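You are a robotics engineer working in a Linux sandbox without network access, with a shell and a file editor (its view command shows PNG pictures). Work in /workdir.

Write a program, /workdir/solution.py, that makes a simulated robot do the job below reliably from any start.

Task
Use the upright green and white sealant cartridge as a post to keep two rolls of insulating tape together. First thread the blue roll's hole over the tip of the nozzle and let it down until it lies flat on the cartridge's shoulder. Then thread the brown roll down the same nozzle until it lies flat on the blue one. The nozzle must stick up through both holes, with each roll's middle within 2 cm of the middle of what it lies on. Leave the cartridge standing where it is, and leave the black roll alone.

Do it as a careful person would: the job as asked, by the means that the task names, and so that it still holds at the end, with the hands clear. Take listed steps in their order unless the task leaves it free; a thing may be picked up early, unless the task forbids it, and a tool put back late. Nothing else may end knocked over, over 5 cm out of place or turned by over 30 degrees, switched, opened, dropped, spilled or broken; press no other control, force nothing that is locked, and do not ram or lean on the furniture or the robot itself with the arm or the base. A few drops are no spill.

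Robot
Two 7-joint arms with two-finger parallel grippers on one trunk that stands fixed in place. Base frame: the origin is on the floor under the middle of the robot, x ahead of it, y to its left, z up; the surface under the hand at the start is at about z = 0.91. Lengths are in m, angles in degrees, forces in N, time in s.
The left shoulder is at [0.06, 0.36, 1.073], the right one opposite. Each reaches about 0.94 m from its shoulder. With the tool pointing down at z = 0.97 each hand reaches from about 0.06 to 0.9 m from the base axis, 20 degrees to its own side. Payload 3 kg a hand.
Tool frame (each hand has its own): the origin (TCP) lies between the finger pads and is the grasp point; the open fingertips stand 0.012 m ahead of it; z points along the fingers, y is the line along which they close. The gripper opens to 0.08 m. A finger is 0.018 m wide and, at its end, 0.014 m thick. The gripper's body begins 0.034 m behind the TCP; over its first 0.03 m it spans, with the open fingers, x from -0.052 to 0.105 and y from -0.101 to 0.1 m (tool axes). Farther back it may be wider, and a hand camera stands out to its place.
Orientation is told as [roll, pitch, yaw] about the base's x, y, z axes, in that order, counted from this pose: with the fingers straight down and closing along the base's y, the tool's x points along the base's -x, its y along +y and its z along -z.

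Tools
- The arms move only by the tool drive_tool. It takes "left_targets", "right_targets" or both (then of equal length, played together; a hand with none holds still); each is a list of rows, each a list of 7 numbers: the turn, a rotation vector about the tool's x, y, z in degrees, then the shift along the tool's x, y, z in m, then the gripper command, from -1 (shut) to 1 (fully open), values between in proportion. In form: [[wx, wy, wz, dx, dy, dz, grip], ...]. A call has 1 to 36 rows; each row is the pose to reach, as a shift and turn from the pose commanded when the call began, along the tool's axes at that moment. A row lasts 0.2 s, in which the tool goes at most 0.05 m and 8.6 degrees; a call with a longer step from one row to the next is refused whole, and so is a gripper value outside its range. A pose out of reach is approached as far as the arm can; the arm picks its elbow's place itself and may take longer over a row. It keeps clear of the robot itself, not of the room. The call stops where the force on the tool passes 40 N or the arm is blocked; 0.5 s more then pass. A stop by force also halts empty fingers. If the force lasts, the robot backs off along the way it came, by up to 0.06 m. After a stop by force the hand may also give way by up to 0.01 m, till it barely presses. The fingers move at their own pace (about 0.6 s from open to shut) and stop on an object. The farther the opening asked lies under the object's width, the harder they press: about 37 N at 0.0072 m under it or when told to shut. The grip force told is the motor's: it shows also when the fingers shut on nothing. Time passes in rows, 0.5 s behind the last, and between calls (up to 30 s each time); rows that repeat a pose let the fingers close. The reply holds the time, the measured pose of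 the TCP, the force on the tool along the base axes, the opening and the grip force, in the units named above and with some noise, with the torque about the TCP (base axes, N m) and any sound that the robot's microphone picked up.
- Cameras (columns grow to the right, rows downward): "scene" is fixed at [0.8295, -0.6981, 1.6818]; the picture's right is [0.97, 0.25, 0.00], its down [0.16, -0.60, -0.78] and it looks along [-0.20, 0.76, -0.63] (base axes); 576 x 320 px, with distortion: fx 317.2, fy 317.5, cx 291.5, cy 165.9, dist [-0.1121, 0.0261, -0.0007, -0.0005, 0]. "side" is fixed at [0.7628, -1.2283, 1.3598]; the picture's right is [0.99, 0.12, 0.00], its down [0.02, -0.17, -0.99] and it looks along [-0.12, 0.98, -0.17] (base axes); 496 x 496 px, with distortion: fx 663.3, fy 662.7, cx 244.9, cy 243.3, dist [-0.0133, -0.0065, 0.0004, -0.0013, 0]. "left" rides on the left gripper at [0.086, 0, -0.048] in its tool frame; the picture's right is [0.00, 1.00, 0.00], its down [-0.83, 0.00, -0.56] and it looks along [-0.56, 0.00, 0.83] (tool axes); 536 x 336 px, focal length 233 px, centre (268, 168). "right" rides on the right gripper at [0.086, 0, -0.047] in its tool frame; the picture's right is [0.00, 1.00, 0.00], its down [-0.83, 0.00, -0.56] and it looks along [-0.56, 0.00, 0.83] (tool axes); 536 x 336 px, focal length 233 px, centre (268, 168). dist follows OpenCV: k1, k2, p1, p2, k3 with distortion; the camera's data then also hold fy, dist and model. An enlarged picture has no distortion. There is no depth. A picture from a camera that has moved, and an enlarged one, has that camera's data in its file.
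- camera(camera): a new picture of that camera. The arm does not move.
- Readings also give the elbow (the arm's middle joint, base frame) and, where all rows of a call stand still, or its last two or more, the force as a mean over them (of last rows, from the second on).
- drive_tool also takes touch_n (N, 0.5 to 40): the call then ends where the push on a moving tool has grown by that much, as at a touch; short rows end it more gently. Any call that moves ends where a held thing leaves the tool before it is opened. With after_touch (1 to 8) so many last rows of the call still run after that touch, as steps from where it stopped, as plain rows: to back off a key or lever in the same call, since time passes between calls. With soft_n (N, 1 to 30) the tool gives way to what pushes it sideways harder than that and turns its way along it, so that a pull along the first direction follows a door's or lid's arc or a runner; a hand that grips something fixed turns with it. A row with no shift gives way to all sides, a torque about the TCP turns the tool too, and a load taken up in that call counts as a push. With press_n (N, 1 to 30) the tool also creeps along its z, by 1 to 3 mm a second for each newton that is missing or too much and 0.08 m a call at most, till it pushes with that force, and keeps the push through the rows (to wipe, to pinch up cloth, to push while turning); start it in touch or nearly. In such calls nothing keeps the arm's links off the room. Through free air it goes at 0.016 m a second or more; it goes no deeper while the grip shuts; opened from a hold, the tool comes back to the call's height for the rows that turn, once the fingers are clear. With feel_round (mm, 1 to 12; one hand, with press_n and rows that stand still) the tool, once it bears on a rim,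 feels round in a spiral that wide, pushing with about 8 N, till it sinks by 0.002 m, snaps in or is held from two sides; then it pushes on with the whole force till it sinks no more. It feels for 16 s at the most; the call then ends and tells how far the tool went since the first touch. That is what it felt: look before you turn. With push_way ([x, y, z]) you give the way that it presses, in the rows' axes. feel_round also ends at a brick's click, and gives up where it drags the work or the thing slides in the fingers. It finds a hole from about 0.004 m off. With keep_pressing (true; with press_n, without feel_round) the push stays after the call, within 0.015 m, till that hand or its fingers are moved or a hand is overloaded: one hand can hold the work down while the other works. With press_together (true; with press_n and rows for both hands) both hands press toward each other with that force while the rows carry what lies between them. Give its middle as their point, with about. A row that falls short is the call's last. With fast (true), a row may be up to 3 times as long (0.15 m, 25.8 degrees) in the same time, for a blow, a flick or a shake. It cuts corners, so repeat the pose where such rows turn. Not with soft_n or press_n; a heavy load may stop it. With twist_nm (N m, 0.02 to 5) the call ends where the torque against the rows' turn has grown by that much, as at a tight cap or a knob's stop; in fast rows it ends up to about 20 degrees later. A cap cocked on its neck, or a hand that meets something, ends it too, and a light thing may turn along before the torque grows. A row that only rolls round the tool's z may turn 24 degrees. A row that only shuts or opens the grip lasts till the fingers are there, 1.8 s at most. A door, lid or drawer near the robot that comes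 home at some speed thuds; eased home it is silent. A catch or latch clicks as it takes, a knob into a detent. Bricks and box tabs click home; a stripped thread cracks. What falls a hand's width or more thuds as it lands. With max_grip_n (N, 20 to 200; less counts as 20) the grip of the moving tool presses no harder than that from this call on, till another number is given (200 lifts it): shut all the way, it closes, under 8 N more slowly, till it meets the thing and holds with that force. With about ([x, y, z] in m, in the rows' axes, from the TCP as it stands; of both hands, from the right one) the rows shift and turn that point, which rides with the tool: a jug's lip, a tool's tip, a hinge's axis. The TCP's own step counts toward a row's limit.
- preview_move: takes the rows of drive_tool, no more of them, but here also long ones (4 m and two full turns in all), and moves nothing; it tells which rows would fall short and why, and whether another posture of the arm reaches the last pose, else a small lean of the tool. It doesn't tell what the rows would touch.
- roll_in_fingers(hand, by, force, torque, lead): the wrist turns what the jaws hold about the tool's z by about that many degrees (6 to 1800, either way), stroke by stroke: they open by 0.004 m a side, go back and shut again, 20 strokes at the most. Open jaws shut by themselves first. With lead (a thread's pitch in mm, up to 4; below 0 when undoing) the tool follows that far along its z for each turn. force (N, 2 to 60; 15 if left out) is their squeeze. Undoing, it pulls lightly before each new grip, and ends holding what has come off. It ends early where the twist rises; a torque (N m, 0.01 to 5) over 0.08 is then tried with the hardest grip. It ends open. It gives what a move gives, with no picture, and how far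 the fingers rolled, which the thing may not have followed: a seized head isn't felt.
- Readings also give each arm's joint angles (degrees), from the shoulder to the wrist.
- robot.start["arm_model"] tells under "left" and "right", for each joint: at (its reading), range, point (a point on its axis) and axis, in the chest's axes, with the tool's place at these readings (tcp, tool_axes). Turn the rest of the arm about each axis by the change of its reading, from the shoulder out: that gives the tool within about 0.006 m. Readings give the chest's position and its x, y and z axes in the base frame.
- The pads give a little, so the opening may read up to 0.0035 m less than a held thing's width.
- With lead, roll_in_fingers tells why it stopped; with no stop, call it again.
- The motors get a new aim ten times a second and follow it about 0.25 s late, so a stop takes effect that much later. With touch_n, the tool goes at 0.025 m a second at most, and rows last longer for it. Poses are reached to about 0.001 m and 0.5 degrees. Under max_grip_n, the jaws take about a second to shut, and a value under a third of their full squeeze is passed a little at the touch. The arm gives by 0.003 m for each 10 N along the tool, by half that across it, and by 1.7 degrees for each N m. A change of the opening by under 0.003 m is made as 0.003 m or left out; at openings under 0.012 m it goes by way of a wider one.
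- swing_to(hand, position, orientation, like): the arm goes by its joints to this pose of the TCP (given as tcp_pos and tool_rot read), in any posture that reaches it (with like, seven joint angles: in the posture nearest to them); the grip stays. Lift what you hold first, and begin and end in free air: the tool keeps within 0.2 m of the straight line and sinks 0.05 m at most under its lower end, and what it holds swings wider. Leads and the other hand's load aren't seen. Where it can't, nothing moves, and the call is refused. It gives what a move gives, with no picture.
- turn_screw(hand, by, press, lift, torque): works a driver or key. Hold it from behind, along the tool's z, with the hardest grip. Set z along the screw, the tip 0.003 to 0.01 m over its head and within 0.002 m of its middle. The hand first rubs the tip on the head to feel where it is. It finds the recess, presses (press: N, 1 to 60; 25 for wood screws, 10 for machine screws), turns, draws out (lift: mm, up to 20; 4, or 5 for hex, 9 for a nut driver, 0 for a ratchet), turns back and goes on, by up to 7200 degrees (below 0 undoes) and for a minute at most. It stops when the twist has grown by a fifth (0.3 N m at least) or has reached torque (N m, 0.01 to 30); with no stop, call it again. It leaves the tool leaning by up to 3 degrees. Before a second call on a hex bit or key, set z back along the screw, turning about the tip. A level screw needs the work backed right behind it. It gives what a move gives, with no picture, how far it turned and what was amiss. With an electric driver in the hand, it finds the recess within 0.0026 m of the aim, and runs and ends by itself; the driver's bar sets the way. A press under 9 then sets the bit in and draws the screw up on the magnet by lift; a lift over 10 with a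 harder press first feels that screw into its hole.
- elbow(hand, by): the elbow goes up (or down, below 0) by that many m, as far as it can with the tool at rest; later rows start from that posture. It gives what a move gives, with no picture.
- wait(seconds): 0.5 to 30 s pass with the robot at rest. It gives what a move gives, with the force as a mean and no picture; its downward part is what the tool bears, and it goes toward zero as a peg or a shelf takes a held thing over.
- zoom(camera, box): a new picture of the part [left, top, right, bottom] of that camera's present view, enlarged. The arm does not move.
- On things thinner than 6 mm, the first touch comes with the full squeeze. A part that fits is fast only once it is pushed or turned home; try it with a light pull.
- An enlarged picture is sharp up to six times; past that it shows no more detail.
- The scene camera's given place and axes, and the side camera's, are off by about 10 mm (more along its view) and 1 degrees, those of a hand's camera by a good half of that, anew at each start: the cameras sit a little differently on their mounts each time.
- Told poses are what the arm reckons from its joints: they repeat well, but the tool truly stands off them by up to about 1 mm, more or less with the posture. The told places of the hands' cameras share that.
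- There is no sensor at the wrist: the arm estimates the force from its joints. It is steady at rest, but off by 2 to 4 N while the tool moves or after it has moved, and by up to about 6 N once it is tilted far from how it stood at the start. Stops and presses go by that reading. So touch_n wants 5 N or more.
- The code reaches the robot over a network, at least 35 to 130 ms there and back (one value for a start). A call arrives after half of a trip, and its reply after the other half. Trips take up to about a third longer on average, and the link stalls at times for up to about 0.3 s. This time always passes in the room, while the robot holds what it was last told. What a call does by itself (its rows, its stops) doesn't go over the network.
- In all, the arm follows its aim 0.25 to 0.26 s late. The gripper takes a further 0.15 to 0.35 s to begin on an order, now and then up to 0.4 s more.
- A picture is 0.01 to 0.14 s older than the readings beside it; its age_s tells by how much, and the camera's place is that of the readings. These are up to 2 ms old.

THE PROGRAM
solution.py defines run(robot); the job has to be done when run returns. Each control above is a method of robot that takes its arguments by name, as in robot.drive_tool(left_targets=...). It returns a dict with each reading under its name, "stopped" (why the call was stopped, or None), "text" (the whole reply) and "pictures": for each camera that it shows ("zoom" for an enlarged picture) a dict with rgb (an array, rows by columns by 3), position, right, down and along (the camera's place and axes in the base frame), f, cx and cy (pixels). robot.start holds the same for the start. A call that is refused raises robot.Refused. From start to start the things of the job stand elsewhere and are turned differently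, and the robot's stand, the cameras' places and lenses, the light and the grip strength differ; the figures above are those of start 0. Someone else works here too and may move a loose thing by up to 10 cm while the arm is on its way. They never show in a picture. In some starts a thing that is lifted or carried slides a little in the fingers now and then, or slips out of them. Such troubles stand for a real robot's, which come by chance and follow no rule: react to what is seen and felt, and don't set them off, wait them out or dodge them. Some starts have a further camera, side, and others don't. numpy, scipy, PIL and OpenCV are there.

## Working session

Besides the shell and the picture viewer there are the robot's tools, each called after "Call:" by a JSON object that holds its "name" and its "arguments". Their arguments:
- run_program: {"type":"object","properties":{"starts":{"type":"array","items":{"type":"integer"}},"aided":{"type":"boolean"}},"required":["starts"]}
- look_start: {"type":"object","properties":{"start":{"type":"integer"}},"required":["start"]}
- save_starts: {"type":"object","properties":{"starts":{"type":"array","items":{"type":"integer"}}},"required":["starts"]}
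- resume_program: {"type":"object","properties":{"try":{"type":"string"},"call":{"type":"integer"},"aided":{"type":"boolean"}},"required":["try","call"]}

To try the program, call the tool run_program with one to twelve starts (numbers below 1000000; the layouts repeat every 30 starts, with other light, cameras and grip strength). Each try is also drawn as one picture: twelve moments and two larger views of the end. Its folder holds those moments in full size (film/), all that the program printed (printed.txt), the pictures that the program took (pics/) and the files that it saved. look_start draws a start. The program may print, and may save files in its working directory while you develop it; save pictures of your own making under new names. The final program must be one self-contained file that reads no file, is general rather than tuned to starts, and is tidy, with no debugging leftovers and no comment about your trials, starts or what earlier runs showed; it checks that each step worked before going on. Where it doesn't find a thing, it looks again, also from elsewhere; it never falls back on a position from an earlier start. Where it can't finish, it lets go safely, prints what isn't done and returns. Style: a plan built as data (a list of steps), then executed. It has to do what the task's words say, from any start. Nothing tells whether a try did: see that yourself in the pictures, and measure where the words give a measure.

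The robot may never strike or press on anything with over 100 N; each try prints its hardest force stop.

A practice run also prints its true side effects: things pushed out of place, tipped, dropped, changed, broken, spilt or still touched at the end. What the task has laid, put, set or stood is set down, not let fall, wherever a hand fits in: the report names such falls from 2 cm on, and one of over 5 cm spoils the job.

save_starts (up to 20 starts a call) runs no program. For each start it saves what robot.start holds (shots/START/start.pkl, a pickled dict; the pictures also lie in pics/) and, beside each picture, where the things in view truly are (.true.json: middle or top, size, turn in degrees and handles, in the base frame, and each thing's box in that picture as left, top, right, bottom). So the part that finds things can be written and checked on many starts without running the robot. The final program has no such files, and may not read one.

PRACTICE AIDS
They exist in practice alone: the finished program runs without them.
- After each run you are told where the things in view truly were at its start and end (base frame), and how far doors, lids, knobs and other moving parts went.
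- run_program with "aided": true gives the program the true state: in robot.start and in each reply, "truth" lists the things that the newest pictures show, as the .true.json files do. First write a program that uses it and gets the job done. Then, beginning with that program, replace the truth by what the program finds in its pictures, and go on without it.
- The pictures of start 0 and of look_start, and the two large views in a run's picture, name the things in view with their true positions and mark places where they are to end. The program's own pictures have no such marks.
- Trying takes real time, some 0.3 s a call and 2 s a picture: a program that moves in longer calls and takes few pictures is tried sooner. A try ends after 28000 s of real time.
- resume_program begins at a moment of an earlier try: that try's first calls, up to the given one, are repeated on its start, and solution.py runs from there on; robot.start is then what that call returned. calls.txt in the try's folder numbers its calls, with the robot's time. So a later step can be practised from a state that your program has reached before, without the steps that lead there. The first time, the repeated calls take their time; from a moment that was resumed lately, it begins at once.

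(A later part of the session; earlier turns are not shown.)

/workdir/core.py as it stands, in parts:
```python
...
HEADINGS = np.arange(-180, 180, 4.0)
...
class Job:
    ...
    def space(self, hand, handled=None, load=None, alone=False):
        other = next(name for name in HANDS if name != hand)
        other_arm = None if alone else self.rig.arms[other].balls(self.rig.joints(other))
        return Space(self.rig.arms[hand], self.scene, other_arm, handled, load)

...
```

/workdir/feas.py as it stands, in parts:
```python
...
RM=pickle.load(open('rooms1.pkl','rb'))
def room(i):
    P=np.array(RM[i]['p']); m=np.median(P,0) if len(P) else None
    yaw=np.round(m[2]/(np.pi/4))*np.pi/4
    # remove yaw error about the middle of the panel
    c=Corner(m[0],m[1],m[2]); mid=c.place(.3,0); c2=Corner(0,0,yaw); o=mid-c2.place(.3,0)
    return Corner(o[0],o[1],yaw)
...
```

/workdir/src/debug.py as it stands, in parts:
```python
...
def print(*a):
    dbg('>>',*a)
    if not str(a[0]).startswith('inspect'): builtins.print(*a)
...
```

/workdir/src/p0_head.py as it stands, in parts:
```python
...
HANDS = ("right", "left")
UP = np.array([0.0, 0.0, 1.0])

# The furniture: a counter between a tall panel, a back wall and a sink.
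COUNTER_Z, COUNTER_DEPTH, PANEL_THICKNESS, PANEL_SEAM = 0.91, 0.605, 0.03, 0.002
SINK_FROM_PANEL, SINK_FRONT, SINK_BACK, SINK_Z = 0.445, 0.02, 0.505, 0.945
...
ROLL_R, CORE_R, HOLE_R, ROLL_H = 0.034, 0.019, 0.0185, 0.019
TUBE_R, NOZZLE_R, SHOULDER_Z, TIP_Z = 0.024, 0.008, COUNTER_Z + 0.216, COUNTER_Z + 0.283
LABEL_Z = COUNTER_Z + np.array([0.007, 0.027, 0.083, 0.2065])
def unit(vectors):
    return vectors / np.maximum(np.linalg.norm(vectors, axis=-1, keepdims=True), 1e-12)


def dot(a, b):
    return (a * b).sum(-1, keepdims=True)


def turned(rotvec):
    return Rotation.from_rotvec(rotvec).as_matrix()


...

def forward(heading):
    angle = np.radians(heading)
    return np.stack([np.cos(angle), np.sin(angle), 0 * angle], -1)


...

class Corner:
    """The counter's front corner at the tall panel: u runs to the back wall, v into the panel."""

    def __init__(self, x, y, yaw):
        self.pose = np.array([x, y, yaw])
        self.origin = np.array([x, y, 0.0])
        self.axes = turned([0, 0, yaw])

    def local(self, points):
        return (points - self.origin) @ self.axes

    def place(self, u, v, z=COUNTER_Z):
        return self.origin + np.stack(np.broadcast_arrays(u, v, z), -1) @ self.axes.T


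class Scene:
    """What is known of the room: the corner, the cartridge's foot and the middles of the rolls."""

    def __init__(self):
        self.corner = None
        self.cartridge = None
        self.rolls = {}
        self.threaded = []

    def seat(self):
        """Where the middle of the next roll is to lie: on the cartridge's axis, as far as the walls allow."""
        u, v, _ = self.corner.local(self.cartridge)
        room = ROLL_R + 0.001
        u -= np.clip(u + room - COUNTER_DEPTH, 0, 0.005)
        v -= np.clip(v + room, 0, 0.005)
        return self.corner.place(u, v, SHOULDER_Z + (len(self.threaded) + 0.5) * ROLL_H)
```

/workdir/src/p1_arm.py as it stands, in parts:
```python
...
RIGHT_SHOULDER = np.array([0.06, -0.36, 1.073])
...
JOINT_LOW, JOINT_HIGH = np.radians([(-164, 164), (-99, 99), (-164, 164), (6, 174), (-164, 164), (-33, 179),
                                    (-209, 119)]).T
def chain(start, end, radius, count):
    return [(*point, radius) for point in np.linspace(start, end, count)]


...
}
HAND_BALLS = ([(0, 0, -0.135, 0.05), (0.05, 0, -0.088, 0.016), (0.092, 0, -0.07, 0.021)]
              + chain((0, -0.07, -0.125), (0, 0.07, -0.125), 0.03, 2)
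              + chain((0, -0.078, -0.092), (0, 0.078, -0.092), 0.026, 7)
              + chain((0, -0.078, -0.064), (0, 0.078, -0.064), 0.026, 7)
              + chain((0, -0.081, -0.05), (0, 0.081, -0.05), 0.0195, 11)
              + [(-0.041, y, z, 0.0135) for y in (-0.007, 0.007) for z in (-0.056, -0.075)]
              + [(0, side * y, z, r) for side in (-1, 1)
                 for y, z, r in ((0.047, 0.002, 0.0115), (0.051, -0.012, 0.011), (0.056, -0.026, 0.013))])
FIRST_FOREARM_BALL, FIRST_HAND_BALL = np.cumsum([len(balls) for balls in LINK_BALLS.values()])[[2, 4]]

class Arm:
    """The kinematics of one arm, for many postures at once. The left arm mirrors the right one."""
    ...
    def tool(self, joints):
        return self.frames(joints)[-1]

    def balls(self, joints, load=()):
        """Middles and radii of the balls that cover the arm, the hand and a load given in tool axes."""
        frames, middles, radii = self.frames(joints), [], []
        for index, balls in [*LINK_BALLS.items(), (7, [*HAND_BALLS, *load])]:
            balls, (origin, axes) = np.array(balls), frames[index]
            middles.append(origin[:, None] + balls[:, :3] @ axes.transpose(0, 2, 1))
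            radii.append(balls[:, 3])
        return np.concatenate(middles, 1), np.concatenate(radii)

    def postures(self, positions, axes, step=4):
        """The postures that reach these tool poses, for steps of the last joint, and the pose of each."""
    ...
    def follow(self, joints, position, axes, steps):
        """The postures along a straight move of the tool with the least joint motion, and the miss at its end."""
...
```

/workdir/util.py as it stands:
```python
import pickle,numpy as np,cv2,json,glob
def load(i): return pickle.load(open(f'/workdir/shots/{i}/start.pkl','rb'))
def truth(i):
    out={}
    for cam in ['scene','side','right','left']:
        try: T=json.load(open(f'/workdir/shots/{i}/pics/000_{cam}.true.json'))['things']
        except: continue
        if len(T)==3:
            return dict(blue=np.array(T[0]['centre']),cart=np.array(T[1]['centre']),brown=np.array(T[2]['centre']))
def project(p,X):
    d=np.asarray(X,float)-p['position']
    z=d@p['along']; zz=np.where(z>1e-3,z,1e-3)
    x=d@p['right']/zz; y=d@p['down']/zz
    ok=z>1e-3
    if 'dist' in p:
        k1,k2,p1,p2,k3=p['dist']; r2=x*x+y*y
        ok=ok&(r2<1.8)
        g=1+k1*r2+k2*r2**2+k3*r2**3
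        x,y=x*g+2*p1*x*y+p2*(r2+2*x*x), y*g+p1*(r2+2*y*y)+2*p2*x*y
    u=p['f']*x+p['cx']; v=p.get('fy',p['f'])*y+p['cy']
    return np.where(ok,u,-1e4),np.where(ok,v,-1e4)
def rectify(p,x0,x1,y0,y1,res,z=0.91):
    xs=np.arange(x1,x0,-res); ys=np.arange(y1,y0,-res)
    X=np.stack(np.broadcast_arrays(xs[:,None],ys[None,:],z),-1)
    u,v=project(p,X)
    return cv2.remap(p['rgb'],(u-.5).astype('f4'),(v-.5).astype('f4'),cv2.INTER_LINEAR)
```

```bash
cd /workdir && mkdir -p old && cp -r src old/src_v1 && python3 - <<'EOF'
p='src/p0_head.py'; s=open(p).read()
a=s.index('def forward(heading):'); b=s.index('class Corner:')
s=s[:a]+'''def about_z(degrees):
    return turned(np.multiply.outer(np.radians(degrees), UP))


def tipped(old, new):
    """The least turn that takes one direction to another."""
    axis = np.cross(old, new)
    return turned(unit(axis) * np.arctan2(np.linalg.norm(axis, axis=-1, keepdims=True), dot(old, new)))


def aim(tilt):
    """Tool axes with the fingers tilted from straight down toward x, and the camera on that side."""
    return turned(np.multiply.outer(np.radians(-tilt), [0, 1, 0])) @ np.diag([1.0, -1.0, -1.0])


def apart(a, b):
    """The level distance between points."""
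    return np.linalg.norm(a[..., :2] - b[..., :2], axis=-1)


def half_height(up):
    """How far a roll with this axis reaches above and below its middle."""
    return ROLL_R * np.linalg.norm(up[..., :2], axis=-1) + ROLL_H / 2 * np.abs(up[..., 2])


class Roll(namedtuple("Roll", "middle up")):
    """A roll's middle and the direction of its axis."""

    def tilt(self):
        return np.degrees(np.arccos(min(abs(self.up[2]), 1)))

    def on_post(self):
        return self.middle[2] > LABEL_Z[2]

    def frames(self):
        """The roll's axes for every heading from which a hand may come, over either face."""
        flipped = np.diag([1.0, -1.0, -1.0])
        return tipped(UP, self.up) @ np.concatenate([about_z(HEADINGS), about_z(HEADINGS) @ flipped])


'''+s[b:]
s=s.replace('UP = np.array([0.0, 0.0, 1.0])\n','UP = np.array([0.0, 0.0, 1.0])\nHEADINGS = np.arange(-180, 180, 4.0)\n')
s=s.replace("the corner, the cartridge's foot and the middles of the rolls","the corner, the cartridge's foot, the loose rolls and the threaded ones")
s=s.replace("        self.threaded = []\n","        self.threaded = {}\n")
s=s.replace("        room = ROLL_R + 0.001\n","        room = ROLL_R\n")
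s=s.replace("0.91, 0.605, 0.03, 0.002","0.91, 0.605, 0.03, 0.001")
open(p,'w').write(s)

p='src/p1_arm.py'; s=open(p).read()
s=s.replace('''HAND_BALLS = ([(0, 0, -0.135''','''BODY_BALLS = ([(0, 0, -0.135''')
s=s.replace('''              + chain((0, -0.081, -0.05), (0, 0.081, -0.05), 0.0195, 11)
              + [(-0.041, y, z, 0.0135) for y in (-0.007, 0.007) for z in (-0.056, -0.075)]
              + [(0, side * y, z, r) for side in (-1, 1)
                 for y, z, r in ((0.047, 0.002, 0.0115), (0.051, -0.012, 0.011), (0.056, -0.026, 0.013))])
''','''              + chain((0, -0.081, -0.05), (0, 0.081, -0.05), 0.0195, 11))
# The hand's underside and the open fingers, which skim the counter when a lying roll is taken.
SKIMMING_BALLS = ([(-0.041, y, z, 0.0135) for y in (-0.007, 0.007) for z in (-0.056, -0.075)]
                  + [(0, side * y, z, r) for side in (-1, 1)
                     for y, z, r in ((0.047, 0.002, 0.0115), (0.051, -0.012, 0.011), (0.056, -0.026, 0.013))])
''')
s=s.replace('''    def balls(self, joints, load=()):
        """Middles and radii of the balls that cover the arm, the hand and a load given in tool axes."""''','''    def balls(self, joints):
        """Middles and radii of the balls that cover the arm and the hand."""''')
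s=s.replace("(7, [*HAND_BALLS, *load])","(7, BODY_BALLS + SKIMMING_BALLS)")
open(p,'w').write(s)
EOF
cat > src/p2_plan.py <<'EOF'

# ---------------------------------------------------------------------------------------- planning moves

TRANSIT_CLEARANCE, SWING_DRIFT = 0.035, 0.015
CARRY_HEIGHT, RESEAT_LIFT, OVER_TIP_Z = 0.035, 0.012, TIP_Z + ROLL_H / 2 + 0.016


def ahead_of(axes):
    """The level direction in which the fingers point; it fades out as they come to point straight down."""
    level = axes[..., 2] * [1, 1, 0]
    return level / np.maximum(np.linalg.norm(level, axis=-1, keepdims=True), 0.6)


class Hold(namedtuple("Hold", "tilt middle")):
    """A roll in the fingers: the tool's tilt at which it is level, and its middle in tool axes."""

    @classmethod
    def deepest(cls, tilt):
        """The hold on a lying roll, as deep as the fingertips and the hand's underside allow."""
        sine, cosine = np.sin(np.radians(tilt)), np.cos(np.radians(tilt))
        height = max(0.012 * cosine + 0.009 * abs(sine) + 0.001, 0.052 * sine - 0.047 * cosine + 0.0025)
        return cls(tilt, np.array([0.003 * sine, 0, ROLL_H / 2 - height]) @ aim(tilt))

    def sag(self):
        """How far the roll's middle hangs below the TCP; the less, the more of the pads is on the roll."""
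        return -(aim(self.tilt) @ self.middle)[2]

    def roll(self, position, axes):
        return Roll(position + axes @ self.middle, axes @ aim(self.tilt)[2])

    def tool_pose(self, middle, frames, stops=np.zeros(3)):
        """The tool's pose that has the roll at a middle and frame, or at a stop (back, rise, lean) from there."""
        axes = frames @ aim(self.tilt + stops[..., 2])
        return middle - stops[..., :1] * ahead_of(axes) + stops[..., 1:2] * UP - axes @ self.middle, axes


class Space:
    """The free space of one arm among the furniture, the things, the other arm and the trunk.

    The roll that is being handled is no obstacle. A plan is made with a reserve, which later
    corrections may use up.
    """

    def __init__(self, arm, scene, other_arm=None, handled=None, reserve=1.0):
        self.arm, self.scene, self.other_arm, self.reserve = arm, scene, other_arm, reserve
        rolls = [roll for colour, roll in scene.rolls.items() if colour != handled]
        rolls += [] if handled else list(scene.threaded.values())
        self.posts = [(scene.cartridge, TUBE_R, SHOULDER_Z), (scene.cartridge, NOZZLE_R / 2, TIP_Z)]
        self.posts += [(middle, ROLL_R, middle[2] + half_height(up)) for middle, up in rolls]

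    def clearance(self, joints, drift=0.0):
        """The least gap between the arm and anything else for each posture, if the links may drift so far."""
        middles, radii = self.arm.balls(joints.reshape(-1, 7))
        ball = np.arange(len(radii))
        x, y, z = middles.transpose(2, 0, 1)
        u, v, _ = self.scene.corner.local(middles).transpose(2, 0, 1)

        def outside(*overshoots):
            return np.sqrt(sum(np.maximum(overshoot, 0) ** 2 for overshoot in overshoots))

        to_counter = outside(-u, z - COUNTER_Z)
        skimming = (ball >= len(radii) - len(SKIMMING_BALLS)) & (to_counter > radii - 0.002)
        to_mount = outside(np.hypot(x - RIGHT_SHOULDER[0], np.abs(y) + RIGHT_SHOULDER[1]), z - RIGHT_SHOULDER[2])
        gaps = [outside(-u, -v, v - PANEL_THICKNESS), COUNTER_DEPTH - u, to_counter + 0.02 * skimming,
                outside(-u, v + SINK_FROM_PANEL, z - SINK_Z), outside(-u - 0.1, 0.55 - v), z - 0.8,
                np.hypot(x + 0.14, y) - 0.08, np.where(ball >= FIRST_FOREARM_BALL, to_mount - 0.13, 1)]
        gaps += [outside(np.hypot(x - at[0], y - at[1]) - radius, z - top) for at, radius, top in self.posts]
        if self.other_arm is not None:
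            others, other_radii = self.other_arm
            gaps.append((cdist(middles.reshape(-1, 3), others[0]) - other_radii - 0.02).min(1).reshape(x.shape))
        return (np.min(gaps, 0) - radii - drift * (ball < FIRST_HAND_BALL)).min(1).reshape(joints.shape[:-1])

    def strain(self, paths):
        """A cost for each path: small gaps, joints near their ends and a stretched elbow; inf if unusable."""
        gap = self.clearance(paths).min(1)
        spare = np.degrees(np.minimum(paths - JOINT_LOW, JOINT_HIGH - paths).min((1, 2)))
        bend = np.degrees(paths[..., 3].min(1))
        cost = (8 * np.maximum(1 - gap / 0.02, 0) ** 2 + np.maximum(1 - gap / 0.06, 0)
                + 5 * np.maximum(1 - spare / 22, 0) ** 2 + 6 * np.maximum((62 - bend) / 27, 0) ** 2)
        usable = (gap > 0.004 * self.reserve - 0.001) & (spare > 1 + 4 * self.reserve) & (bend > 31 + 4 * self.reserve)
        return np.where(usable, cost, np.inf)

    def swing_strain(self, postures, joints):
        """A cost for swinging from the present joints to each of these postures."""
        return (0.5 * np.linalg.norm(postures - joints, axis=1) + 3 * oddness(postures)
                + 4 * np.maximum(1 - self.clearance(postures, SWING_DRIFT) / TRANSIT_CLEARANCE, 0) ** 2)

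    def trace(self, joints, poses):
        """The postures in which straight moves from these through tool poses end, and the cost of each path."""
        path, missed = [joints[:, None]], False
        for position, axes in poses:
            tcp, tool_axes = self.arm.tool(path[-1][:, -1])
            turn = Rotation.from_matrix(axes @ tool_axes.transpose(0, 2, 1)).magnitude()
            steps = int(max(np.linalg.norm(position - tcp, axis=1).max() / 0.025, turn.max() / 0.12)) + 2
            leg, miss = self.arm.follow(path[-1][:, -1], position, axes, steps)
            path.append(leg)
            missed = missed | (miss > 0.001)
        path = np.concatenate(path, 1)
        travel = np.abs(np.diff(path, axis=1)).max(2).sum(1)
        return path[:, -1], np.where(missed, np.inf, self.strain(path[:, 1:]) + travel)

    def escape(self, joints, wished):
        """The tool's pose after the best straight move back and up into free air, near a wished (back, rise)."""
        position, axes = self.arm.tool(joints)
        moves = np.mgrid[0:0.125:0.03, 0.04:0.25:0.04].reshape(2, -1).T
        goals = position - moves[:, :1] * ahead_of(axes) + moves[:, 1:] * UP
        paths, miss = self.arm.follow(np.tile(joints, (len(moves), 1)), goals, axes, 16)
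        gaps, spare = self.clearance(paths), np.minimum(paths - JOINT_LOW, JOINT_HIGH - paths).min((1, 2))
        cost = (np.maximum(min(self.clearance(joints), 0.02) - gaps.min(1), 0) * 1000 + miss * 1000
                + np.maximum(TRANSIT_CLEARANCE - gaps[:, -1], 0) * 200 + np.maximum(0.1 - spare, 0) * 50
                + np.linalg.norm(moves - wished, axis=1) * 20)
        return goals[cost.argmin()], axes[0]

    def route(self, start, goal):
        """Postures whose straight joint-space links lead clear of everything to the goal, or None."""
        ends = np.array([start, goal])
        end_gaps, random = self.clearance(ends, SWING_DRIFT), np.random.default_rng(0)

        def passable(a, b, wanted):
            """The postures from a toward b up to the first that comes too near something."""
            line = np.linspace(a, b, int(np.abs(b - a).max() / 0.035) + 2)
            needed = np.minimum((end_gaps - 0.002 + 0.06 * cdist(line, ends)).min(1), wanted)
            good = (self.clearance(line, SWING_DRIFT) >= needed) & (oddness(line) <= oddness(ends).max() + 0.1)
            return line if good.all() else line[:good.argmin()]

        def linked(a, b, wanted):
            return np.allclose(passable(a, b, wanted)[-1:].sum(0), b)

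        def grow(tree, target, wanted):
            nearest = min(tree, key=lambda branch: np.abs(branch[-1] - target).sum())
            line = passable(nearest[-1], target, wanted)
            if len(line) < 2:
                return None
            tree.append(nearest + [line[-1]])
            return tree[-1]

        for wanted in (TRANSIT_CLEARANCE, TRANSIT_CLEARANCE / 2):
            if linked(start, goal, wanted):
                return [goal]
            trees, routes = ([[start]], [[goal]]), []
            for attempt in range(500):
                target = start + random.random() * (goal - start) + random.normal(0, 0.25 + attempt / 500, 7)
                side = attempt % 2
                one = grow(trees[side], np.clip(target, JOINT_LOW + 0.25, JOINT_HIGH - 0.25), wanted)
                two = one and grow(trees[1 - side], one[-1], wanted)
                if two and np.allclose(one[-1], two[-1]):
                    chain_of_postures = (one + two[-2::-1])[::1 - 2 * side]
                    routes.append(shortened(chain_of_postures, lambda a, b: linked(a, b, wanted)))
                    if len(routes) == 5:
                        break
            if routes:
                return min(routes, key=lambda r: np.linalg.norm(np.diff(r, axis=0), axis=1).sum())[1:]
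        return None


def oddness(joints):
    """How far a posture leans back or hangs its elbow out; a swing lands true only where this is small."""
    degrees = np.degrees(joints)
    return np.maximum(-42 - degrees[..., 1], 0) / 10 + np.maximum(np.abs(degrees[..., 2]) - 70, 0) / 15


def shortened(postures, linked):
    """A route without the postures that can be skipped."""
    kept, index = [postures[0]], 0
    while index < len(postures) - 1:
        index = next((k for k in range(len(postures) - 1, index + 1, -1) if linked(kept[-1], postures[k])),
                     index + 1)
        kept.append(postures[index])
    return kept


# ------------------------------------------------------------------------------- planning a roll's transfer
# A transfer is a chain of straight moves through stops (back, rise, lean). Up to LIFT they count from
# where the roll lies, from FOOT on from where it is to go. Choices of stops come with a cost.

ENTRY, HOVER, NEAR, GRASP, LIFT, FOOT = range(6)
COUNTER_APPROACHES = [(0, [(0.1, 0.24, 0), (0.04, 0.08, 0), (0.012, 0.028, 0)]),
                      (1, [(0.02, 0.24, 0), (0.01, 0.08, 0), (0, 0.028, 0)]),
                      (2, [(0.04, 0.12, 0), (0.02, 0.07, 0), (0, 0.028, 0)])]
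POST_APPROACHES = [(0, [(0.125, 0.09, 0), (0.06, 0.05, 0), (0.015, 0.025, 0)]),
                   (2, [(0.06, 0.1, 10), (0.03, 0.06, 5), (0.015, 0.025, 0)])]


def threading_choices(seat):
    """The ways over the nozzle's tip, and the places beside the cartridge from which the roll rises there."""
    over, low = OVER_TIP_Z - seat[2], COUNTER_Z + ROLL_H / 2 + CARRY_HEIGHT - seat[2]
    return ([(lean / 6, [(0.075, over, lean), (lean / 3500, over, lean)]) for lean in (0, 9, 18)],
            [(30 * (extra + back - 0.09), [(back, low + extra, 0)])
             for back in (0.09, 0.15) for extra in (0, 0.06, 0.14, 0.24)])


class Paths(namedtuple("Paths", "cost joints frames stops")):
    """Transfers that are traced backward from their end, many at once; joints is the earliest posture so far."""

    @classmethod
    def holding(cls, space, hold, roll):
        """All postures in which the hand has this hold on a roll."""
        frames = roll.frames()
        frames = frames[(frames @ aim(hold.tilt))[:, 2, 2] < -0.2]
        joints, pose = space.arm.postures(*hold.tool_pose(roll.middle, frames))
        cost = space.strain(joints[:, None]) + oddness(joints) if len(joints) else np.zeros(0)
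        return cls(cost, joints, frames[pose, None], np.zeros((len(joints), 1, 3)))

    def some(self, index):
        return Paths(*(column[index] for column in self))

    def best(self, count, grain=0.3):
        """The cheapest usable ones, without those whose posture is nearly that of a cheaper one."""
        order = np.argsort(self.cost)[:np.isfinite(self.cost).sum()]
        _, first = np.unique(np.round(self.joints[order] / grain), axis=0, return_index=True)
        return self.some(order[np.sort(first)][:count])

    def preceded(self, space, hold, middle, choices):
        """Each path with each choice of earlier stops."""
        if not len(self.cost):
            return self
        path, choice = np.divmod(np.arange(len(self.cost) * len(choices)), len(choices))
        paths, (price, stops) = self.some(path), (np.array(column, float)[choice] for column in zip(*choices))
        joints, cost = space.trace(paths.joints, [hold.tool_pose(middle, paths.frames[:, 0], stop)
                                                  for stop in stops.transpose(1, 0, 2)[::-1]])
        return Paths(paths.cost + cost + price, joints, paths.frames, np.concatenate([stops, paths.stops], 1))


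class Transfer(namedtuple("Transfer", "cost hand hold entry middles frames stops")):
    """How a hand takes a roll from one middle to another, beginning with a swing to the entry posture."""

    def pose(self, stop):
        site = int(stop >= FOOT)
        return self.hold.tool_pose(self.middles[site], self.frames[site], self.stops[stop])

    def adjusted(self, space, joints, stop):
        """The transfer at the best nearby headings for its rest, from these joints to this stop and on; or None."""
        turns = np.arange(-12, 13, 3)
        turns = np.array([(pick, lay) for pick in (turns if stop <= NEAR else [0]) for lay in turns])
        trials = self._replace(frames=[frame @ about_z(turn) for frame, turn in zip(self.frames, turns.T)])
        _, cost = space.trace(np.tile(joints, (len(turns), 1)), map(trials.pose, range(stop, len(self.stops))))
        best = (cost + 0.04 * np.abs(turns).sum(1)).argmin()
        return self._replace(frames=[frames[best] for frames in trials.frames]) if np.isfinite(cost[best]) else None


def plan_arrivals(space, hold, target, choices):
    """The best paths from the foot of the way to a target."""
    paths = Paths.holding(space, hold, Roll(target, UP)).best(160, 0.15)
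    for choice in choices:
        paths = paths.preceded(space, hold, target, choice).best(60)
    return paths


def carry_cost(scene, start, feet):
    """A cost for carrying a roll straight from a start to each foot: past the cartridge, and over the counter."""
    line = np.linspace(np.broadcast_to(start, feet.shape), feet, 24, axis=1)
    gap, (u, v, _) = apart(line, scene.cartridge).min(1), scene.corner.local(feet).T
    brushes = gap < min(ROLL_R + TUBE_R + 0.015, apart(start, scene.cartridge) - 0.001)
    overhang = np.maximum(0.07 - u, 0) + np.maximum(0.05 - SINK_FROM_PANEL - v, 0)
    return np.where(brushes & (start[2] < LABEL_Z[2]), np.inf, 3 * apart(start, feet) + 60 * overhang)


def plan_transfer(space, hold, roll, target, arrivals, joints, shunned=()):
    """The best transfer of a roll that ends in one of these arrivals, or None."""
    grasps = Paths.holding(space, hold, roll).best(400, 0.12)
    if not len(grasps.cost) or not len(arrivals.cost):
        return None
    feet = hold.roll(*space.arm.tool(arrivals.joints)).middle
    arrivals = arrivals._replace(cost=arrivals.cost + carry_cost(space.scene, roll.middle, feet))
    promise = arrivals.cost[:, None] + grasps.cost + 2 * cdist(arrivals.joints, grasps.joints)
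    promise += 0.25 * promise.argsort(1).argsort(1)
    arrival, grasp = np.unravel_index(np.argsort(promise, None)[:240], promise.shape)
    paths = arrivals.some(arrival)
    paths = paths._replace(frames=np.concatenate([grasps.frames[grasp], paths.frames], 1))
    lift, approaches = (RESEAT_LIFT, POST_APPROACHES) if roll.on_post() else (CARRY_HEIGHT, COUNTER_APPROACHES)
    paths = paths.preceded(space, hold, roll.middle, [(0, [(0, 0, 0), (0, lift, 0)])]).best(40, 0.15)
    paths = paths.preceded(space, hold, roll.middle, approaches).best(120, 0.01)
    if not len(paths.cost):
        return None
    cost = paths.cost + space.swing_strain(paths.joints, joints) + 1000 * hold.sag()
    for entry in shunned:
        cost += 3 * np.maximum(1 - np.linalg.norm(paths.joints - entry, axis=1) / 0.6, 0)
    _, entry, frames, stops = paths.some(cost.argmin())
    return Transfer(cost.min(), space.arm.hand, hold, entry, (roll.middle, target), list(frames), stops)
EOF
python3 - <<'EOF'
import glob
s=''.join(open(p).read() for p in sorted(glob.glob('/workdir/src/p[0-2]*.py')))
open('/workdir/core2.py','w').write(s)
EOF
cat > t_plan.py <<'EOF'
from util import *; from core2 import *
import feas,time,sys
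np.set_printoptions(precision=0,suppress=True,linewidth=200)
def scene_of(i):
    T=truth(i); s=Scene(); s.corner=Corner(*feas.room(i).pose); s.cartridge=np.array([*T['cart'][:2],.91])
    s.rolls={k:Roll(np.array([*m[:2],.9195]),UP) for k,m in dict(blue=T['blue'],brown=T['brown'],black=feas.RM[i]['black']).items()}; return s
if __name__=='__main__':
  for i in map(int,sys.argv[1:]):
    s=scene_of(i); st=load(i); t=time.time()
    for col in('blue','brown'):
        line=''; best=None
        for h in HANDS:
            A=Arm(h); q=np.radians(st[h+'_joint angles'])
            for tilt in (42,47,52,56):
                H=Hold.deepest(tilt); sp=Space(A,s,handled=col)
                a=plan_arrivals(sp,H,s.seat(),threading_choices(s.seat()))
                b=plan_transfer(sp,H,s.rolls[col],s.seat(),a,q)
                line+=' %s%d:%2s/%2s'%(h[0],tilt,'%.0f'%a.cost[0] if len(a.cost) else '-','%.0f'%b.cost if b else '-')
                if b and (not best or b.cost<best.cost): best=b
        hd=lambda f:np.degrees(np.arctan2(f[1,0],f[0,0]))
        print('%2d %5s'%(i,col),line,'|',best and '%s%d %.0f>%.0f foot %.2f %.2f lean %d'%(best.hand[0],best.hold.tilt,hd(best.frames[0]),hd(best.frames[1]),best.stops[FOOT][0],best.stops[FOOT][1]+s.seat()[2]-.9195,best.stops[-2][2]),'%.0fs'%(time.time()-t),flush=True)
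        s.threaded[col]=Roll(s.seat(),UP); del s.rolls[col]
EOF
grep -n "import" feas.py util.py | head; (OMP_NUM_THREADS=1 python3 t_plan.py $(seq 0 14) > /tmp/a.txt 2>&1 &  OMP_NUM_THREADS=1 python3 t_plan.py $(seq 15 29) > /tmp/b.txt 2>&1; wait); cat /tmp/a.txt /tmp/b.txt
```

```text
feas.py:1:from util import *; from kin import *; from vis import *
feas.py:2:import sys
util.py:1:import pickle,numpy as np,cv2,json,glob
 0  blue  r42:11/30 r47: 6/23 r52: 5/20 r56: 4/32 l42: -/ - l47: -/ - l52:12/32 l56: 9/33 | r52 64>24 foot 0.09 0.04 lean 9 3s
 0 brown  r42:13/24 r47: 7/18 r52: 5/16 r56: 4/21 l42: -/ - l47: -/ - l52:15/37 l56:10/35 | r52 -48>12 foot 0.09 0.04 lean 9 6s
 1  blue  r42: 5/ - r47: 4/23 r52: 3/18 r56: 2/22 l42: 5/ - l47: 4/18 l52: 3/13 l56: 2/16 | l52 76>24 foot 0.09 0.04 lean 0 4s
 1 brown  r42: 4/24 r47: 3/23 r52: 2/ - r56: 2/ - l42: 4/23 l47: 3/23 l52: 2/22 l56: 2/25 | l52 -28>24 foot 0.09 0.04 lean 0 8s
 2  blue  r42: -/ - r47:13/26 r52: 6/22 r56: 4/34 l42: -/ - l47:13/22 l52: 5/14 l56: 3/16 | l52 104>100 foot 0.09 0.04 lean 0 3s
 2 brown  r42: -/ - r47:13/30 r52: 5/35 r56: 4/ - l42: -/ - l47:13/24 l52: 5/15 l56: 3/18 | l52 -168>100 foot 0.09 0.04 lean 0 6s
 3  blue  r42: 6/16 r47: 4/15 r52: 3/13 r56: 3/16 l42: 7/22 l47: 5/20 l52: 4/21 l56: 4/28 | r52 76>80 foot 0.09 0.04 lean 0 3s
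 3 brown  r42: 4/16 r47: 3/15 r52: 3/13 r56: 3/17 l42: 7/32 l47: 5/20 l52: 4/25 l56: 4/35 | r52 136>80 foot 0.09 0.04 lean 0 7s
 4  blue  r42: -/ - r47: -/ - r52: -/ - r56: -/ - l42:12/23 l47: 6/18 l52: 5/16 l56: 4/19 | l52 36>12 foot 0.09 0.04 lean 9 2s
 4 brown  r42: -/ - r47: -/ - r52: -/ - r56: -/ - l42:13/29 l47: 7/20 l52: 5/18 l56: 4/29 | l52 -44>0 foot 0.09 0.04 lean 9 3s
 5  blue  r42: -/ - r47: 9/20 r52: 6/20 r56: 5/21 l42: 6/16 l47: 4/13 l52: 3/12 l56: 2/15 | l52 52>44 foot 0.09 0.04 lean 0 3s
 5 brown  r42: -/ - r47:10/24 r52: 6/19 r56: 5/22 l42: 5/15 l47: 3/13 l52: 2/12 l56: 2/16 | l52 48>44 foot 0.09 0.04 lean 0 6s
 6  blue  r42: 5/ - r47: 3/ - r52: 3/ - r56: 2/ - l42: 5/ - l47: 4/ - l52: 3/ - l56: 3/ - | None 3s
 6 brown  r42: 4/16 r47: 3/15 r52: 2/14 r56: 2/18 l42: 4/21 l47: 3/ - l52: 2/22 l56: 2/28 | r52 -56>-8 foot 0.09 0.04 lean 0 6s
 7  blue  r42: -/ - r47:13/27 r52: 5/19 r56: 3/21 l42: -/ - l47: -/ - l52: -/ - l56: -/ - | r52 20>-4 foot 0.09 0.04 lean 0 2s
 7 brown  r42: -/ - r47:12/23 r52: 5/16 r56: 3/19 l42: -/ - l47: -/ - l52: -/ - l56: -/ - | r52 -56>0 foot 0.09 0.04 lean 0 4s
 8  blue  r42: -/ - r47: -/ - r52: -/ - r56: -/ - l42: -/ - l47: 9/19 l52: 3/12 l56: 3/16 | l52 60>80 foot 0.09 0.04 lean 0 2s
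 8 brown  r42: -/ - r47: -/ - r52: -/ - r56: -/ - l42: -/ - l47: 9/18 l52: 3/12 l56: 2/15 | l52 68>80 foot 0.09 0.04 lean 0 3s
 9  blue  r42: 6/19 r47: 4/15 r52: 4/14 r56: 3/17 l42: 6/15 l47: 4/13 l52: 3/12 l56: 2/16 | l52 36>48 foot 0.09 0.04 lean 0 4s
 9 brown  r42: 4/16 r47: 3/15 r52: 3/14 r56: 3/17 l42: 4/15 l47: 3/14 l52: 2/13 l56: 2/16 | l52 48>60 foot 0.09 0.04 lean 0 8s
10  blue  r42: 6/16 r47: 4/14 r52: 3/13 r56: 3/16 l42: 7/18 l47: 5/16 l52: 4/15 l56: 3/18 | r52 -12>-24 foot 0.09 0.04 lean 0 3s
10 brown  r42: 4/14 r47: 3/13 r52: 3/12 r56: 2/15 l42: 6/17 l47: 5/15 l52: 3/13 l56: 3/17 | r52 -28>-24 foot 0.09 0.04 lean 0 6s
11  blue  r42: -/ - r47: -/ - r52: -/ - r56: -/ - l42: -/ - l47: -/ - l52: -/ - l56: -/ - | None 0s
11 brown  r42: -/ - r47: -/ - r52: -/ - r56: -/ - l42: -/ - l47: -/ - l52: -/ - l56: -/ - | None 1s
12  blue  r42: -/ - r47:12/23 r52: 4/15 r56: 3/17 l42: -/ - l47: -/ - l52: -/ - l56: -/ - | r52 92>48 foot 0.09 0.04 lean 0 2s
12 brown  r42: -/ - r47:11/21 r52: 4/13 r56: 2/16 l42: -/ - l47: -/ - l52: -/ - l56: -/ - | r52 88>56 foot 0.09 0.04 lean 0 3s
13  blue  r42: 5/15 r47: 4/13 r52: 3/14 r56: 3/18 l42: 6/17 l47: 4/16 l52: 3/25 l56: 3/30 | r47 68>92 foot 0.09 0.04 lean 0 3s
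13 brown  r42: 4/14 r47: 3/13 r52: 3/12 r56: 2/16 l42: 5/17 l47: 3/15 l52: 2/14 l56: 2/17 | r52 128>88 foot 0.09 0.04 lean 0 7s
14  blue  r42: -/ - r47: -/ - r52: -/ - r56: -/ - l42: 6/16 l47: 4/14 l52: 3/13 l56: 3/16 | l52 48>20 foot 0.09 0.04 lean 0 2s
14 brown  r42: -/ - r47: -/ - r52: -/ - r56: -/ - l42: 4/17 l47: 3/16 l52: 3/17 l56: 3/28 | l47 -44>4 foot 0.09 0.04 lean 0 4s
15  blue  r42: -/ - r47: -/ - r52: -/ - r56: -/ - l42: 6/18 l47: 4/16 l52: 3/14 l56: 3/17 | l52 44>20 foot 0.09 0.04 lean 0 3s
15 brown  r42: -/ - r47: -/ - r52: -/ - r56: -/ - l42: 6/23 l47: 4/22 l52: 3/26 l56: 3/ - | l47 -64>4 foot 0.09 0.04 lean 0 5s
16  blue  r42: 7/ - r47: 5/ - r52: 4/ - r56: 3/ - l42: -/ - l47: -/ - l52: -/ - l56:12/28 | l56 4>-24 foot 0.09 0.04 lean 18 2s
16 brown  r42: 6/18 r47: 4/16 r52: 3/15 r56: 3/18 l42: -/ - l47: -/ - l52: -/ - l56:13/28 | r52 12>12 foot 0.09 0.04 lean 0 3s
17  blue  r42: 6/ - r47: 4/24 r52: 3/17 r56: 3/20 l42: 6/ - l47: 4/ - l52: 3/ - l56: 3/ - | r52 68>108 foot 0.09 0.04 lean 0 2s
17 brown  r42: 4/13 r47: 3/12 r52: 2/11 r56: 2/15 l42: 4/14 l47: 3/12 l52: 2/11 l56: 2/15 | r52 104>96 foot 0.09 0.04 lean 0 5s
18  blue  r42: 6/19 r47: 4/15 r52: 3/14 r56: 3/18 l42: -/ - l47: -/ - l52: -/ - l56: -/ - | r52 20>0 foot 0.09 0.04 lean 0 1s
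18 brown  r42: 5/16 r47: 3/14 r52: 3/13 r56: 3/17 l42: -/ - l47: -/ - l52: -/ - l56: -/ - | r52 -44>0 foot 0.09 0.04 lean 0 3s
19  blue  r42: 5/ - r47: 4/ - r52: 3/ - r56: 2/ - l42: 6/ - l47: 4/ - l52: 3/ - l56: 3/ - | None 3s
19 brown  r42: 4/14 r47: 3/13 r52: 2/13 r56: 2/16 l42: 4/13 l47: 3/12 l52: 2/11 l56: 2/15 | l52 40>32 foot 0.09 0.04 lean 0 6s
20  blue  r42: 6/18 r47: 4/15 r52: 4/14 r56: 3/17 l42: -/ - l47: -/ - l52:11/34 l56: 7/35 | r52 -36>-8 foot 0.09 0.04 lean 0 3s
20 brown  r42: 5/16 r47: 4/15 r52: 3/14 r56: 3/17 l42: -/ - l47: -/ - l52:14/38 l56: 8/43 | r52 -52>-4 foot 0.09 0.04 lean 0 5s
21  blue  r42:12/23 r47: 6/18 r52: 5/16 r56: 5/22 l42: 9/26 l47: 5/22 l52: 4/19 l56: 3/21 | r52 12>16 foot 0.09 0.04 lean 9 3s
21 brown  r42:13/26 r47: 7/19 r52: 5/16 r56: 4/25 l42: 9/26 l47: 5/17 l52: 4/19 l56: 3/32 | r52 -56>16 foot 0.09 0.04 lean 9 7s
22  blue  r42: -/ - r47: -/ - r52: -/ - r56: -/ - l42: -/ - l47:12/21 l52: 6/16 l56: 6/19 | l52 80>76 foot 0.09 0.04 lean 0 2s
22 brown  r42: -/ - r47: -/ - r52: -/ - r56: -/ - l42: -/ - l47:12/27 l52: 6/23 l56: 6/ - | l52 -40>76 foot 0.09 0.04 lean 9 3s
23  blue  r42: 5/ - r47: 4/ - r52: 3/21 r56: 2/21 l42: 6/ - l47: 4/ - l52: 3/ - l56: 2/ - | r56 64>136 foot 0.09 0.04 lean 0 5s
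23 brown  r42: 4/17 r47: 3/17 r52: 2/21 r56: 2/39 l42: 4/ - l47: 3/ - l52: 2/ - l56: 2/ - | r47 -100>120 foot 0.09 0.04 lean 0 10s
24  blue  r42: -/ - r47: -/ - r52: -/ - r56: -/ - l42: 6/21 l47: 4/20 l52: 3/20 l56: 3/25 | l52 76>40 foot 0.09 0.04 lean 0 3s
24 brown  r42: -/ - r47: -/ - r52: -/ - r56: -/ - l42: 4/ - l47: 3/ - l52: 2/ - l56: 2/ - | None 5s
25  blue  r42: 5/19 r47: 4/16 r52: 3/16 r56: 3/19 l42: -/ - l47: -/ - l52: -/ - l56: -/ - | r52 76>80 foot 0.09 0.04 lean 0 3s
25 brown  r42: 4/14 r47: 3/13 r52: 3/13 r56: 2/18 l42: -/ - l47: -/ - l52: -/ - l56: -/ - | r52 24>28 foot 0.09 0.04 lean 0 5s
26  blue  r42: 6/26 r47: 4/20 r52: 3/18 r56: 2/21 l42: 5/ - l47: 4/ - l52: 3/ - l56: 2/28 | r52 60>136 foot 0.09 0.09 lean 0 6s
26 brown  r42: 4/17 r47: 3/15 r52: 2/14 r56: 2/18 l42: 4/15 l47: 3/14 l52: 2/14 l56: 2/18 | l52 -68>-120 foot 0.09 0.04 lean 0 9s
27  blue  r42: 6/ - r47: 4/ - r52: 3/ - r56: 2/ - l42: 6/ - l47: 4/ - l52: 3/ - l56: 3/ - | None 2s
27 brown  r42: 4/17 r47: 3/16 r52: 2/15 r56: 2/18 l42: 4/17 l47: 3/16 l52: 2/15 l56: 2/18 | l52 -16>32 foot 0.09 0.04 lean 0 5s
28  blue  r42: -/ - r47: -/ - r52: -/ - r56: -/ - l42: -/ - l47: -/ - l52: -/ - l56:12/27 | l56 -4>-16 foot 0.09 0.04 lean 18 1s
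28 brown  r42: -/ - r47: -/ - r52: -/ - r56: -/ - l42: -/ - l47: -/ - l52: -/ - l56:14/29 | l56 -20>-16 foot 0.09 0.04 lean 18 1s
29  blue  r42: 9/20 r47: 5/16 r52: 5/15 r56: 4/18 l42: -/ - l47: -/ - l52: -/ - l56: -/ - | r52 -8>4 foot 0.09 0.04 lean 9 2s
29 brown  r42:10/21 r47: 5/17 r52: 4/15 r56: 3/18 l42: -/ - l47: -/ - l52: -/ - l56: -/ - | r52 -60>8 foot 0.09 0.04 lean 9 4s
```

```bash
cd /workdir
cat > t_hard.py <<'EOF'
from t_plan import *
import core2
def scene_true(i,gap=None):
    s=scene_of(i)
    if gap:
        v=s.corner.local(s.cartridge)[1]; s.corner=Corner(*(s.corner.pose+[*(s.corner.axes[:2,1]*(v+gap)),0]))
    return s
if __name__=='__main__':
  for i,gap in((11,.037),(28,None)):
    s=scene_true(i,gap); print(i,s.corner.pose*[1000,1000,57.3],s.cartridge*1000)
    for h in HANDS:
        A=Arm(h); sp=Space(A,s,handled='blue')
        for tilt in (47,52,56,60,65,70,80,90):
            H=Hold.deepest(min(tilt,56)); H=Hold(tilt,np.array([.003,0,-.006])@aim(tilt))
            hs=np.arange(-90,120,1.); out=[]
            for z in (0,.019,.06,.083):
                q,p=A.postures(*H.tool_pose(s.seat()+z*UP,about_z(hs)),step=1)
                if not len(q): out.append('   none    '); continue
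                g=sp.clearance(q)*1000; spare=np.degrees(np.minimum(q-JOINT_LOW,JOINT_HIGH-q).min(1)); b=np.degrees(q[:,3])
                sc=np.minimum(np.minimum(g-3,(b-35)),spare-5); k=sc.argmax()
                out.append('h%4.0f g%3.0f b%3.0f s%3.0f'%(hs[p[k]],g[k],b[k],spare[k]))
            print(h,tilt,' | '.join(out),np.degrees(q[k]) if len(q) else '')
EOF
python3 t_hard.py
```

```text
11 [501. 315.   0.] [895. 278. 910.]
right 47    none     |    none     |    none     |    none     
right 52    none     |    none     |    none     |    none     
right 56    none     |    none     |    none     |    none     
right 60    none     |    none     |    none     |    none     
right 65    none     |    none     |    none     |    none     
right 70    none     |    none     |    none     |    none     
right 80    none     |    none     |    none     |    none     
right 90    none     |    none     |    none     |    none     
left 47 h  56 g  0 b 35 s 15 | h  54 g -1 b 32 s 18 | h  49 g -6 b 30 s 24 | h  45 g-12 b 30 s 17 [-147.  -67.   95.   30.   41.   73. -134.]
left 52 h  58 g  2 b 38 s 20 | h  57 g  1 b 34 s 28 | h  52 g -2 b 33 s 26 | h  49 g -4 b 35 s 29 [  29.   55.  -43.   35.  -10.   68. -119.]
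left 56 h  60 g  3 b 36 s 30 | h  58 g  2 b 38 s 30 | h  55 g -0 b 32 s 26 | h  52 g -2 b 33 s 27 [  35.   66.  -75.   33.   18.   69. -122.]
left 60 h  61 g  4 b 38 s 25 | h  60 g  3 b 36 s 17 | h  56 g  0 b 35 s 20 | h  54 g -1 b 34 s 21 [-143.  -71.   91.   34.   29.   70. -122.]
left 65 h  62 g  4 b 39 s 14 | h  61 g  4 b 40 s 21 | h  58 g  2 b 38 s 23 | h  56 g  0 b 38 s 21 [-143.  -62.  116.   38.   -5.   66. -111.]
left 70 h  63 g  5 b 42 s 22 | h  63 g  5 b 37 s 27 | h  60 g  3 b 38 s 32 | h  58 g  2 b 34 s 12 [-147.  -87.   49.   34.   64.   76. -122.]
left 80 h  65 g  7 b 41 s 23 | h  64 g  6 b 42 s 16 | h  63 g  5 b 36 s 24 | h  61 g  4 b 39 s 23 [  41.   76.  -90.   39.    7.   65. -107.]
left 90 h  66 g  7 b 42 s 18 | h  66 g  7 b 39 s 17 | h  64 g  6 b 41 s 13 | h  63 g  5 b 40 s 21 [  42.   78.  -90.   40.   -3.   64. -100.]
28 [650. 206.  -0.] [925.  27. 910.]
right 47    none     |    none     |    none     |    none     
right 52    none     |    none     |    none     |    none     
right 56    none     |    none     |    none     |    none     
right 60    none     |    none     |    none     |    none     
right 65    none     |    none     |    none     |    none     
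right 70    none     |    none     |    none     |    none     
right 80    none     |    none     |    none     |    none     
right 90    none     |    none     |    none     |    none     
left 47    none     |    none     |    none     |    none     
left 52 h -21 g 16 b 34 s 28 |    none     |    none     |    none     
left 56 h -21 g 16 b 43 s 29 | h -21 g 21 b 39 s 29 |    none     |    none     
left 60 h -19 g 16 b 48 s 29 | h -21 g 23 b 45 s 29 | h -21 g 31 b 34 s 28 |    none     
left 65 h -15 g 16 b 51 s 42 | h -21 g 25 b 49 s 29 | h -21 g 30 b 43 s 29 | h -21 g 30 b 36 s 29 [  21.   57.   -0.   36.    0.   21. -180.]
left 70 h   0 g 16 b 48 s 29 | h -21 g 26 b 51 s 29 | h -21 g 30 b 46 s 29 | h -21 g 30 b 42 s 29 [  21.   56.   -0.   42.    0.   12. -180.]
left 80 h  -7 g 16 b 50 s 28 | h  -4 g 28 b 51 s 32 | h  -7 g 31 b 47 s 34 | h  -9 g 32 b 44 s 36 [  36.   61.  -37.   44.    0.    3. -148.]
left 90 h  13 g 13 b 45 s 25 | h   1 g 22 b 51 s 21 | h   0 g 30 b 47 s 25 | h   0 g 35 b 44 s 27 [  44.   72.  -73.   44.   -1.    3. -114.]
```

```bash
cd /workdir && python3 - <<'EOF'
p='src/p2_plan.py'; s=open(p).read()
s=s.replace("CARRY_HEIGHT, RESEAT_LIFT, OVER_TIP_Z = 0.035, 0.012, TIP_Z + ROLL_H / 2 + 0.016","CARRY_HEIGHT, RESEAT_LIFT = 0.035, 0.012")
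a=s.index('def threading_choices'); b=s.index('class Paths')
s=s[:a]+'''def threading_choices(seat):
    """The ways over the nozzle's tip, and the places beside the cartridge from which the roll rises there.

    At the limit of reach the roll passes the tip leaning back, lower and a little short of the axis.
    """
    tip, low = TIP_Z + ROLL_H / 2 - seat[2], COUNTER_Z + ROLL_H / 2 + CARRY_HEIGHT - seat[2]
    tops = [(0, 0.016, 0), (0.003, 0.011, 9), (0.006, 0.006, 18), (0.008, 0.002, 22)]
    return ([(lean / 6, [(0.075, tip + over, lean), (short, tip + over, lean)]) for short, over, lean in tops],
            [(30 * (extra + back - 0.09), [(back, low + extra, 0)])
             for back in (0.09, 0.15) for extra in (0, 0.06, 0.14, 0.24)])


'''+s[b:]
s=s.replace("""        cost = (8 * np.maximum(1 - gap / 0.02, 0) ** 2 + np.maximum(1 - gap / 0.06, 0)
""","""        cost = (4 * np.exp(-np.maximum(gap, -0.01) / 0.002) + 8 * np.maximum(1 - gap / 0.02, 0) ** 2
                + np.maximum(1 - gap / 0.06, 0)
""")
open(p,'w').write(s)
EOF
sed -i 's/^HEADINGS = np.arange(-180, 180, 4.0)/HEADINGS = np.arange(-180, 180, 2.5)/' src/p0_head.py
cat > b2.sh <<'EOF'
cat src/p[0-2]*.py > core2.py
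EOF
sh b2.sh; cat > t_hard2.py <<'EOF'
from t_hard import *
for i,gap in((11,.036),(11,.034),(28,None),(2,.030),(22,.030),(7,None)):
  s=scene_true(i,gap); st=load(i)
  for col in('blue','brown'):
    for res in (1,.4):
        line=''; h='right' if i==7 else 'left'; A=Arm(h); q=np.radians(st[h+'_joint angles'])
        for tilt in (52,56,58):
            H=Hold.deepest(tilt); sp=Space(A,s,handled=col,reserve=res)
            a=plan_arrivals(sp,H,s.seat(),threading_choices(s.seat()))
            b=plan_transfer(sp,H,s.rolls[col],s.seat(),a,q)
            line+=' %s%d:%2s/%2s'%(h[0],tilt,'%.0f'%a.cost[0] if len(a.cost) else '-','%.0f(lean %d)'%(b.cost,b.stops[-2][2]) if b else '-')
        print(i,gap,col,res,line)
    s.threaded[col]=Roll(s.seat(),UP); del s.rolls[col]
EOF
python3 t_hard2.py
```

```text
11 0.036 blue 1  l52: -/ - l56: -/ - l58: -/ -
11 0.036 blue 0.4  l52: -/ - l56:32/46(lean 22) l58:30/47(lean 22)
11 0.036 brown 1  l52: -/ - l56: -/ - l58: -/ -
11 0.036 brown 0.4  l52: -/ - l56: -/ - l58: -/ -
11 0.034 blue 1  l52: -/ - l56: -/ - l58: -/ -
11 0.034 blue 0.4  l52: -/ - l56: -/ - l58: -/ -
11 0.034 brown 1  l52: -/ - l56: -/ - l58: -/ -
11 0.034 brown 0.4  l52: -/ - l56: -/ - l58: -/ -
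28 None blue 1  l52: -/ - l56:12/27(lean 9) l58:10/28(lean 9)
28 None blue 0.4  l52: -/ - l56:12/27(lean 9) l58:10/28(lean 9)
28 None brown 1  l52: -/ - l56:14/29(lean 18) l58:12/30(lean 9)
28 None brown 0.4  l52: -/ - l56:14/29(lean 18) l58:12/30(lean 9)
2 0.03 blue 1  l52: 4/13(lean 0) l56: 3/16(lean 0) l58: 3/18(lean 0)
2 0.03 blue 0.4  l52: 4/13(lean 0) l56: 3/16(lean 0) l58: 3/18(lean 0)
2 0.03 brown 1  l52: 4/15(lean 0) l56: 3/18(lean 0) l58: 3/20(lean 0)
2 0.03 brown 0.4  l52: 4/15(lean 0) l56: 3/18(lean 0) l58: 3/20(lean 0)
22 0.03 blue 1  l52: 6/16(lean 9) l56: 6/19(lean 9) l58: 6/21(lean 9)
22 0.03 blue 0.4  l52: 6/16(lean 9) l56: 6/19(lean 9) l58: 6/21(lean 9)
22 0.03 brown 1  l52: 6/23(lean 0) l56: 6/ - l58: 6/ -
22 0.03 brown 0.4  l52: 6/23(lean 0) l56: 6/ - l58: 6/ -
7 None blue 1  r52: 5/19(lean 0) r56: 3/21(lean 0) r58: 3/23(lean 0)
7 None blue 0.4  r52: 5/19(lean 0) r56: 3/21(lean 0) r58: 3/23(lean 0)
7 None brown 1  r52: 5/16(lean 0) r56: 3/19(lean 0) r58: 3/21(lean 0)
7 None brown 0.4  r52: 5/16(lean 0) r56: 3/19(lean 0) r58: 3/21(lean 0)
```

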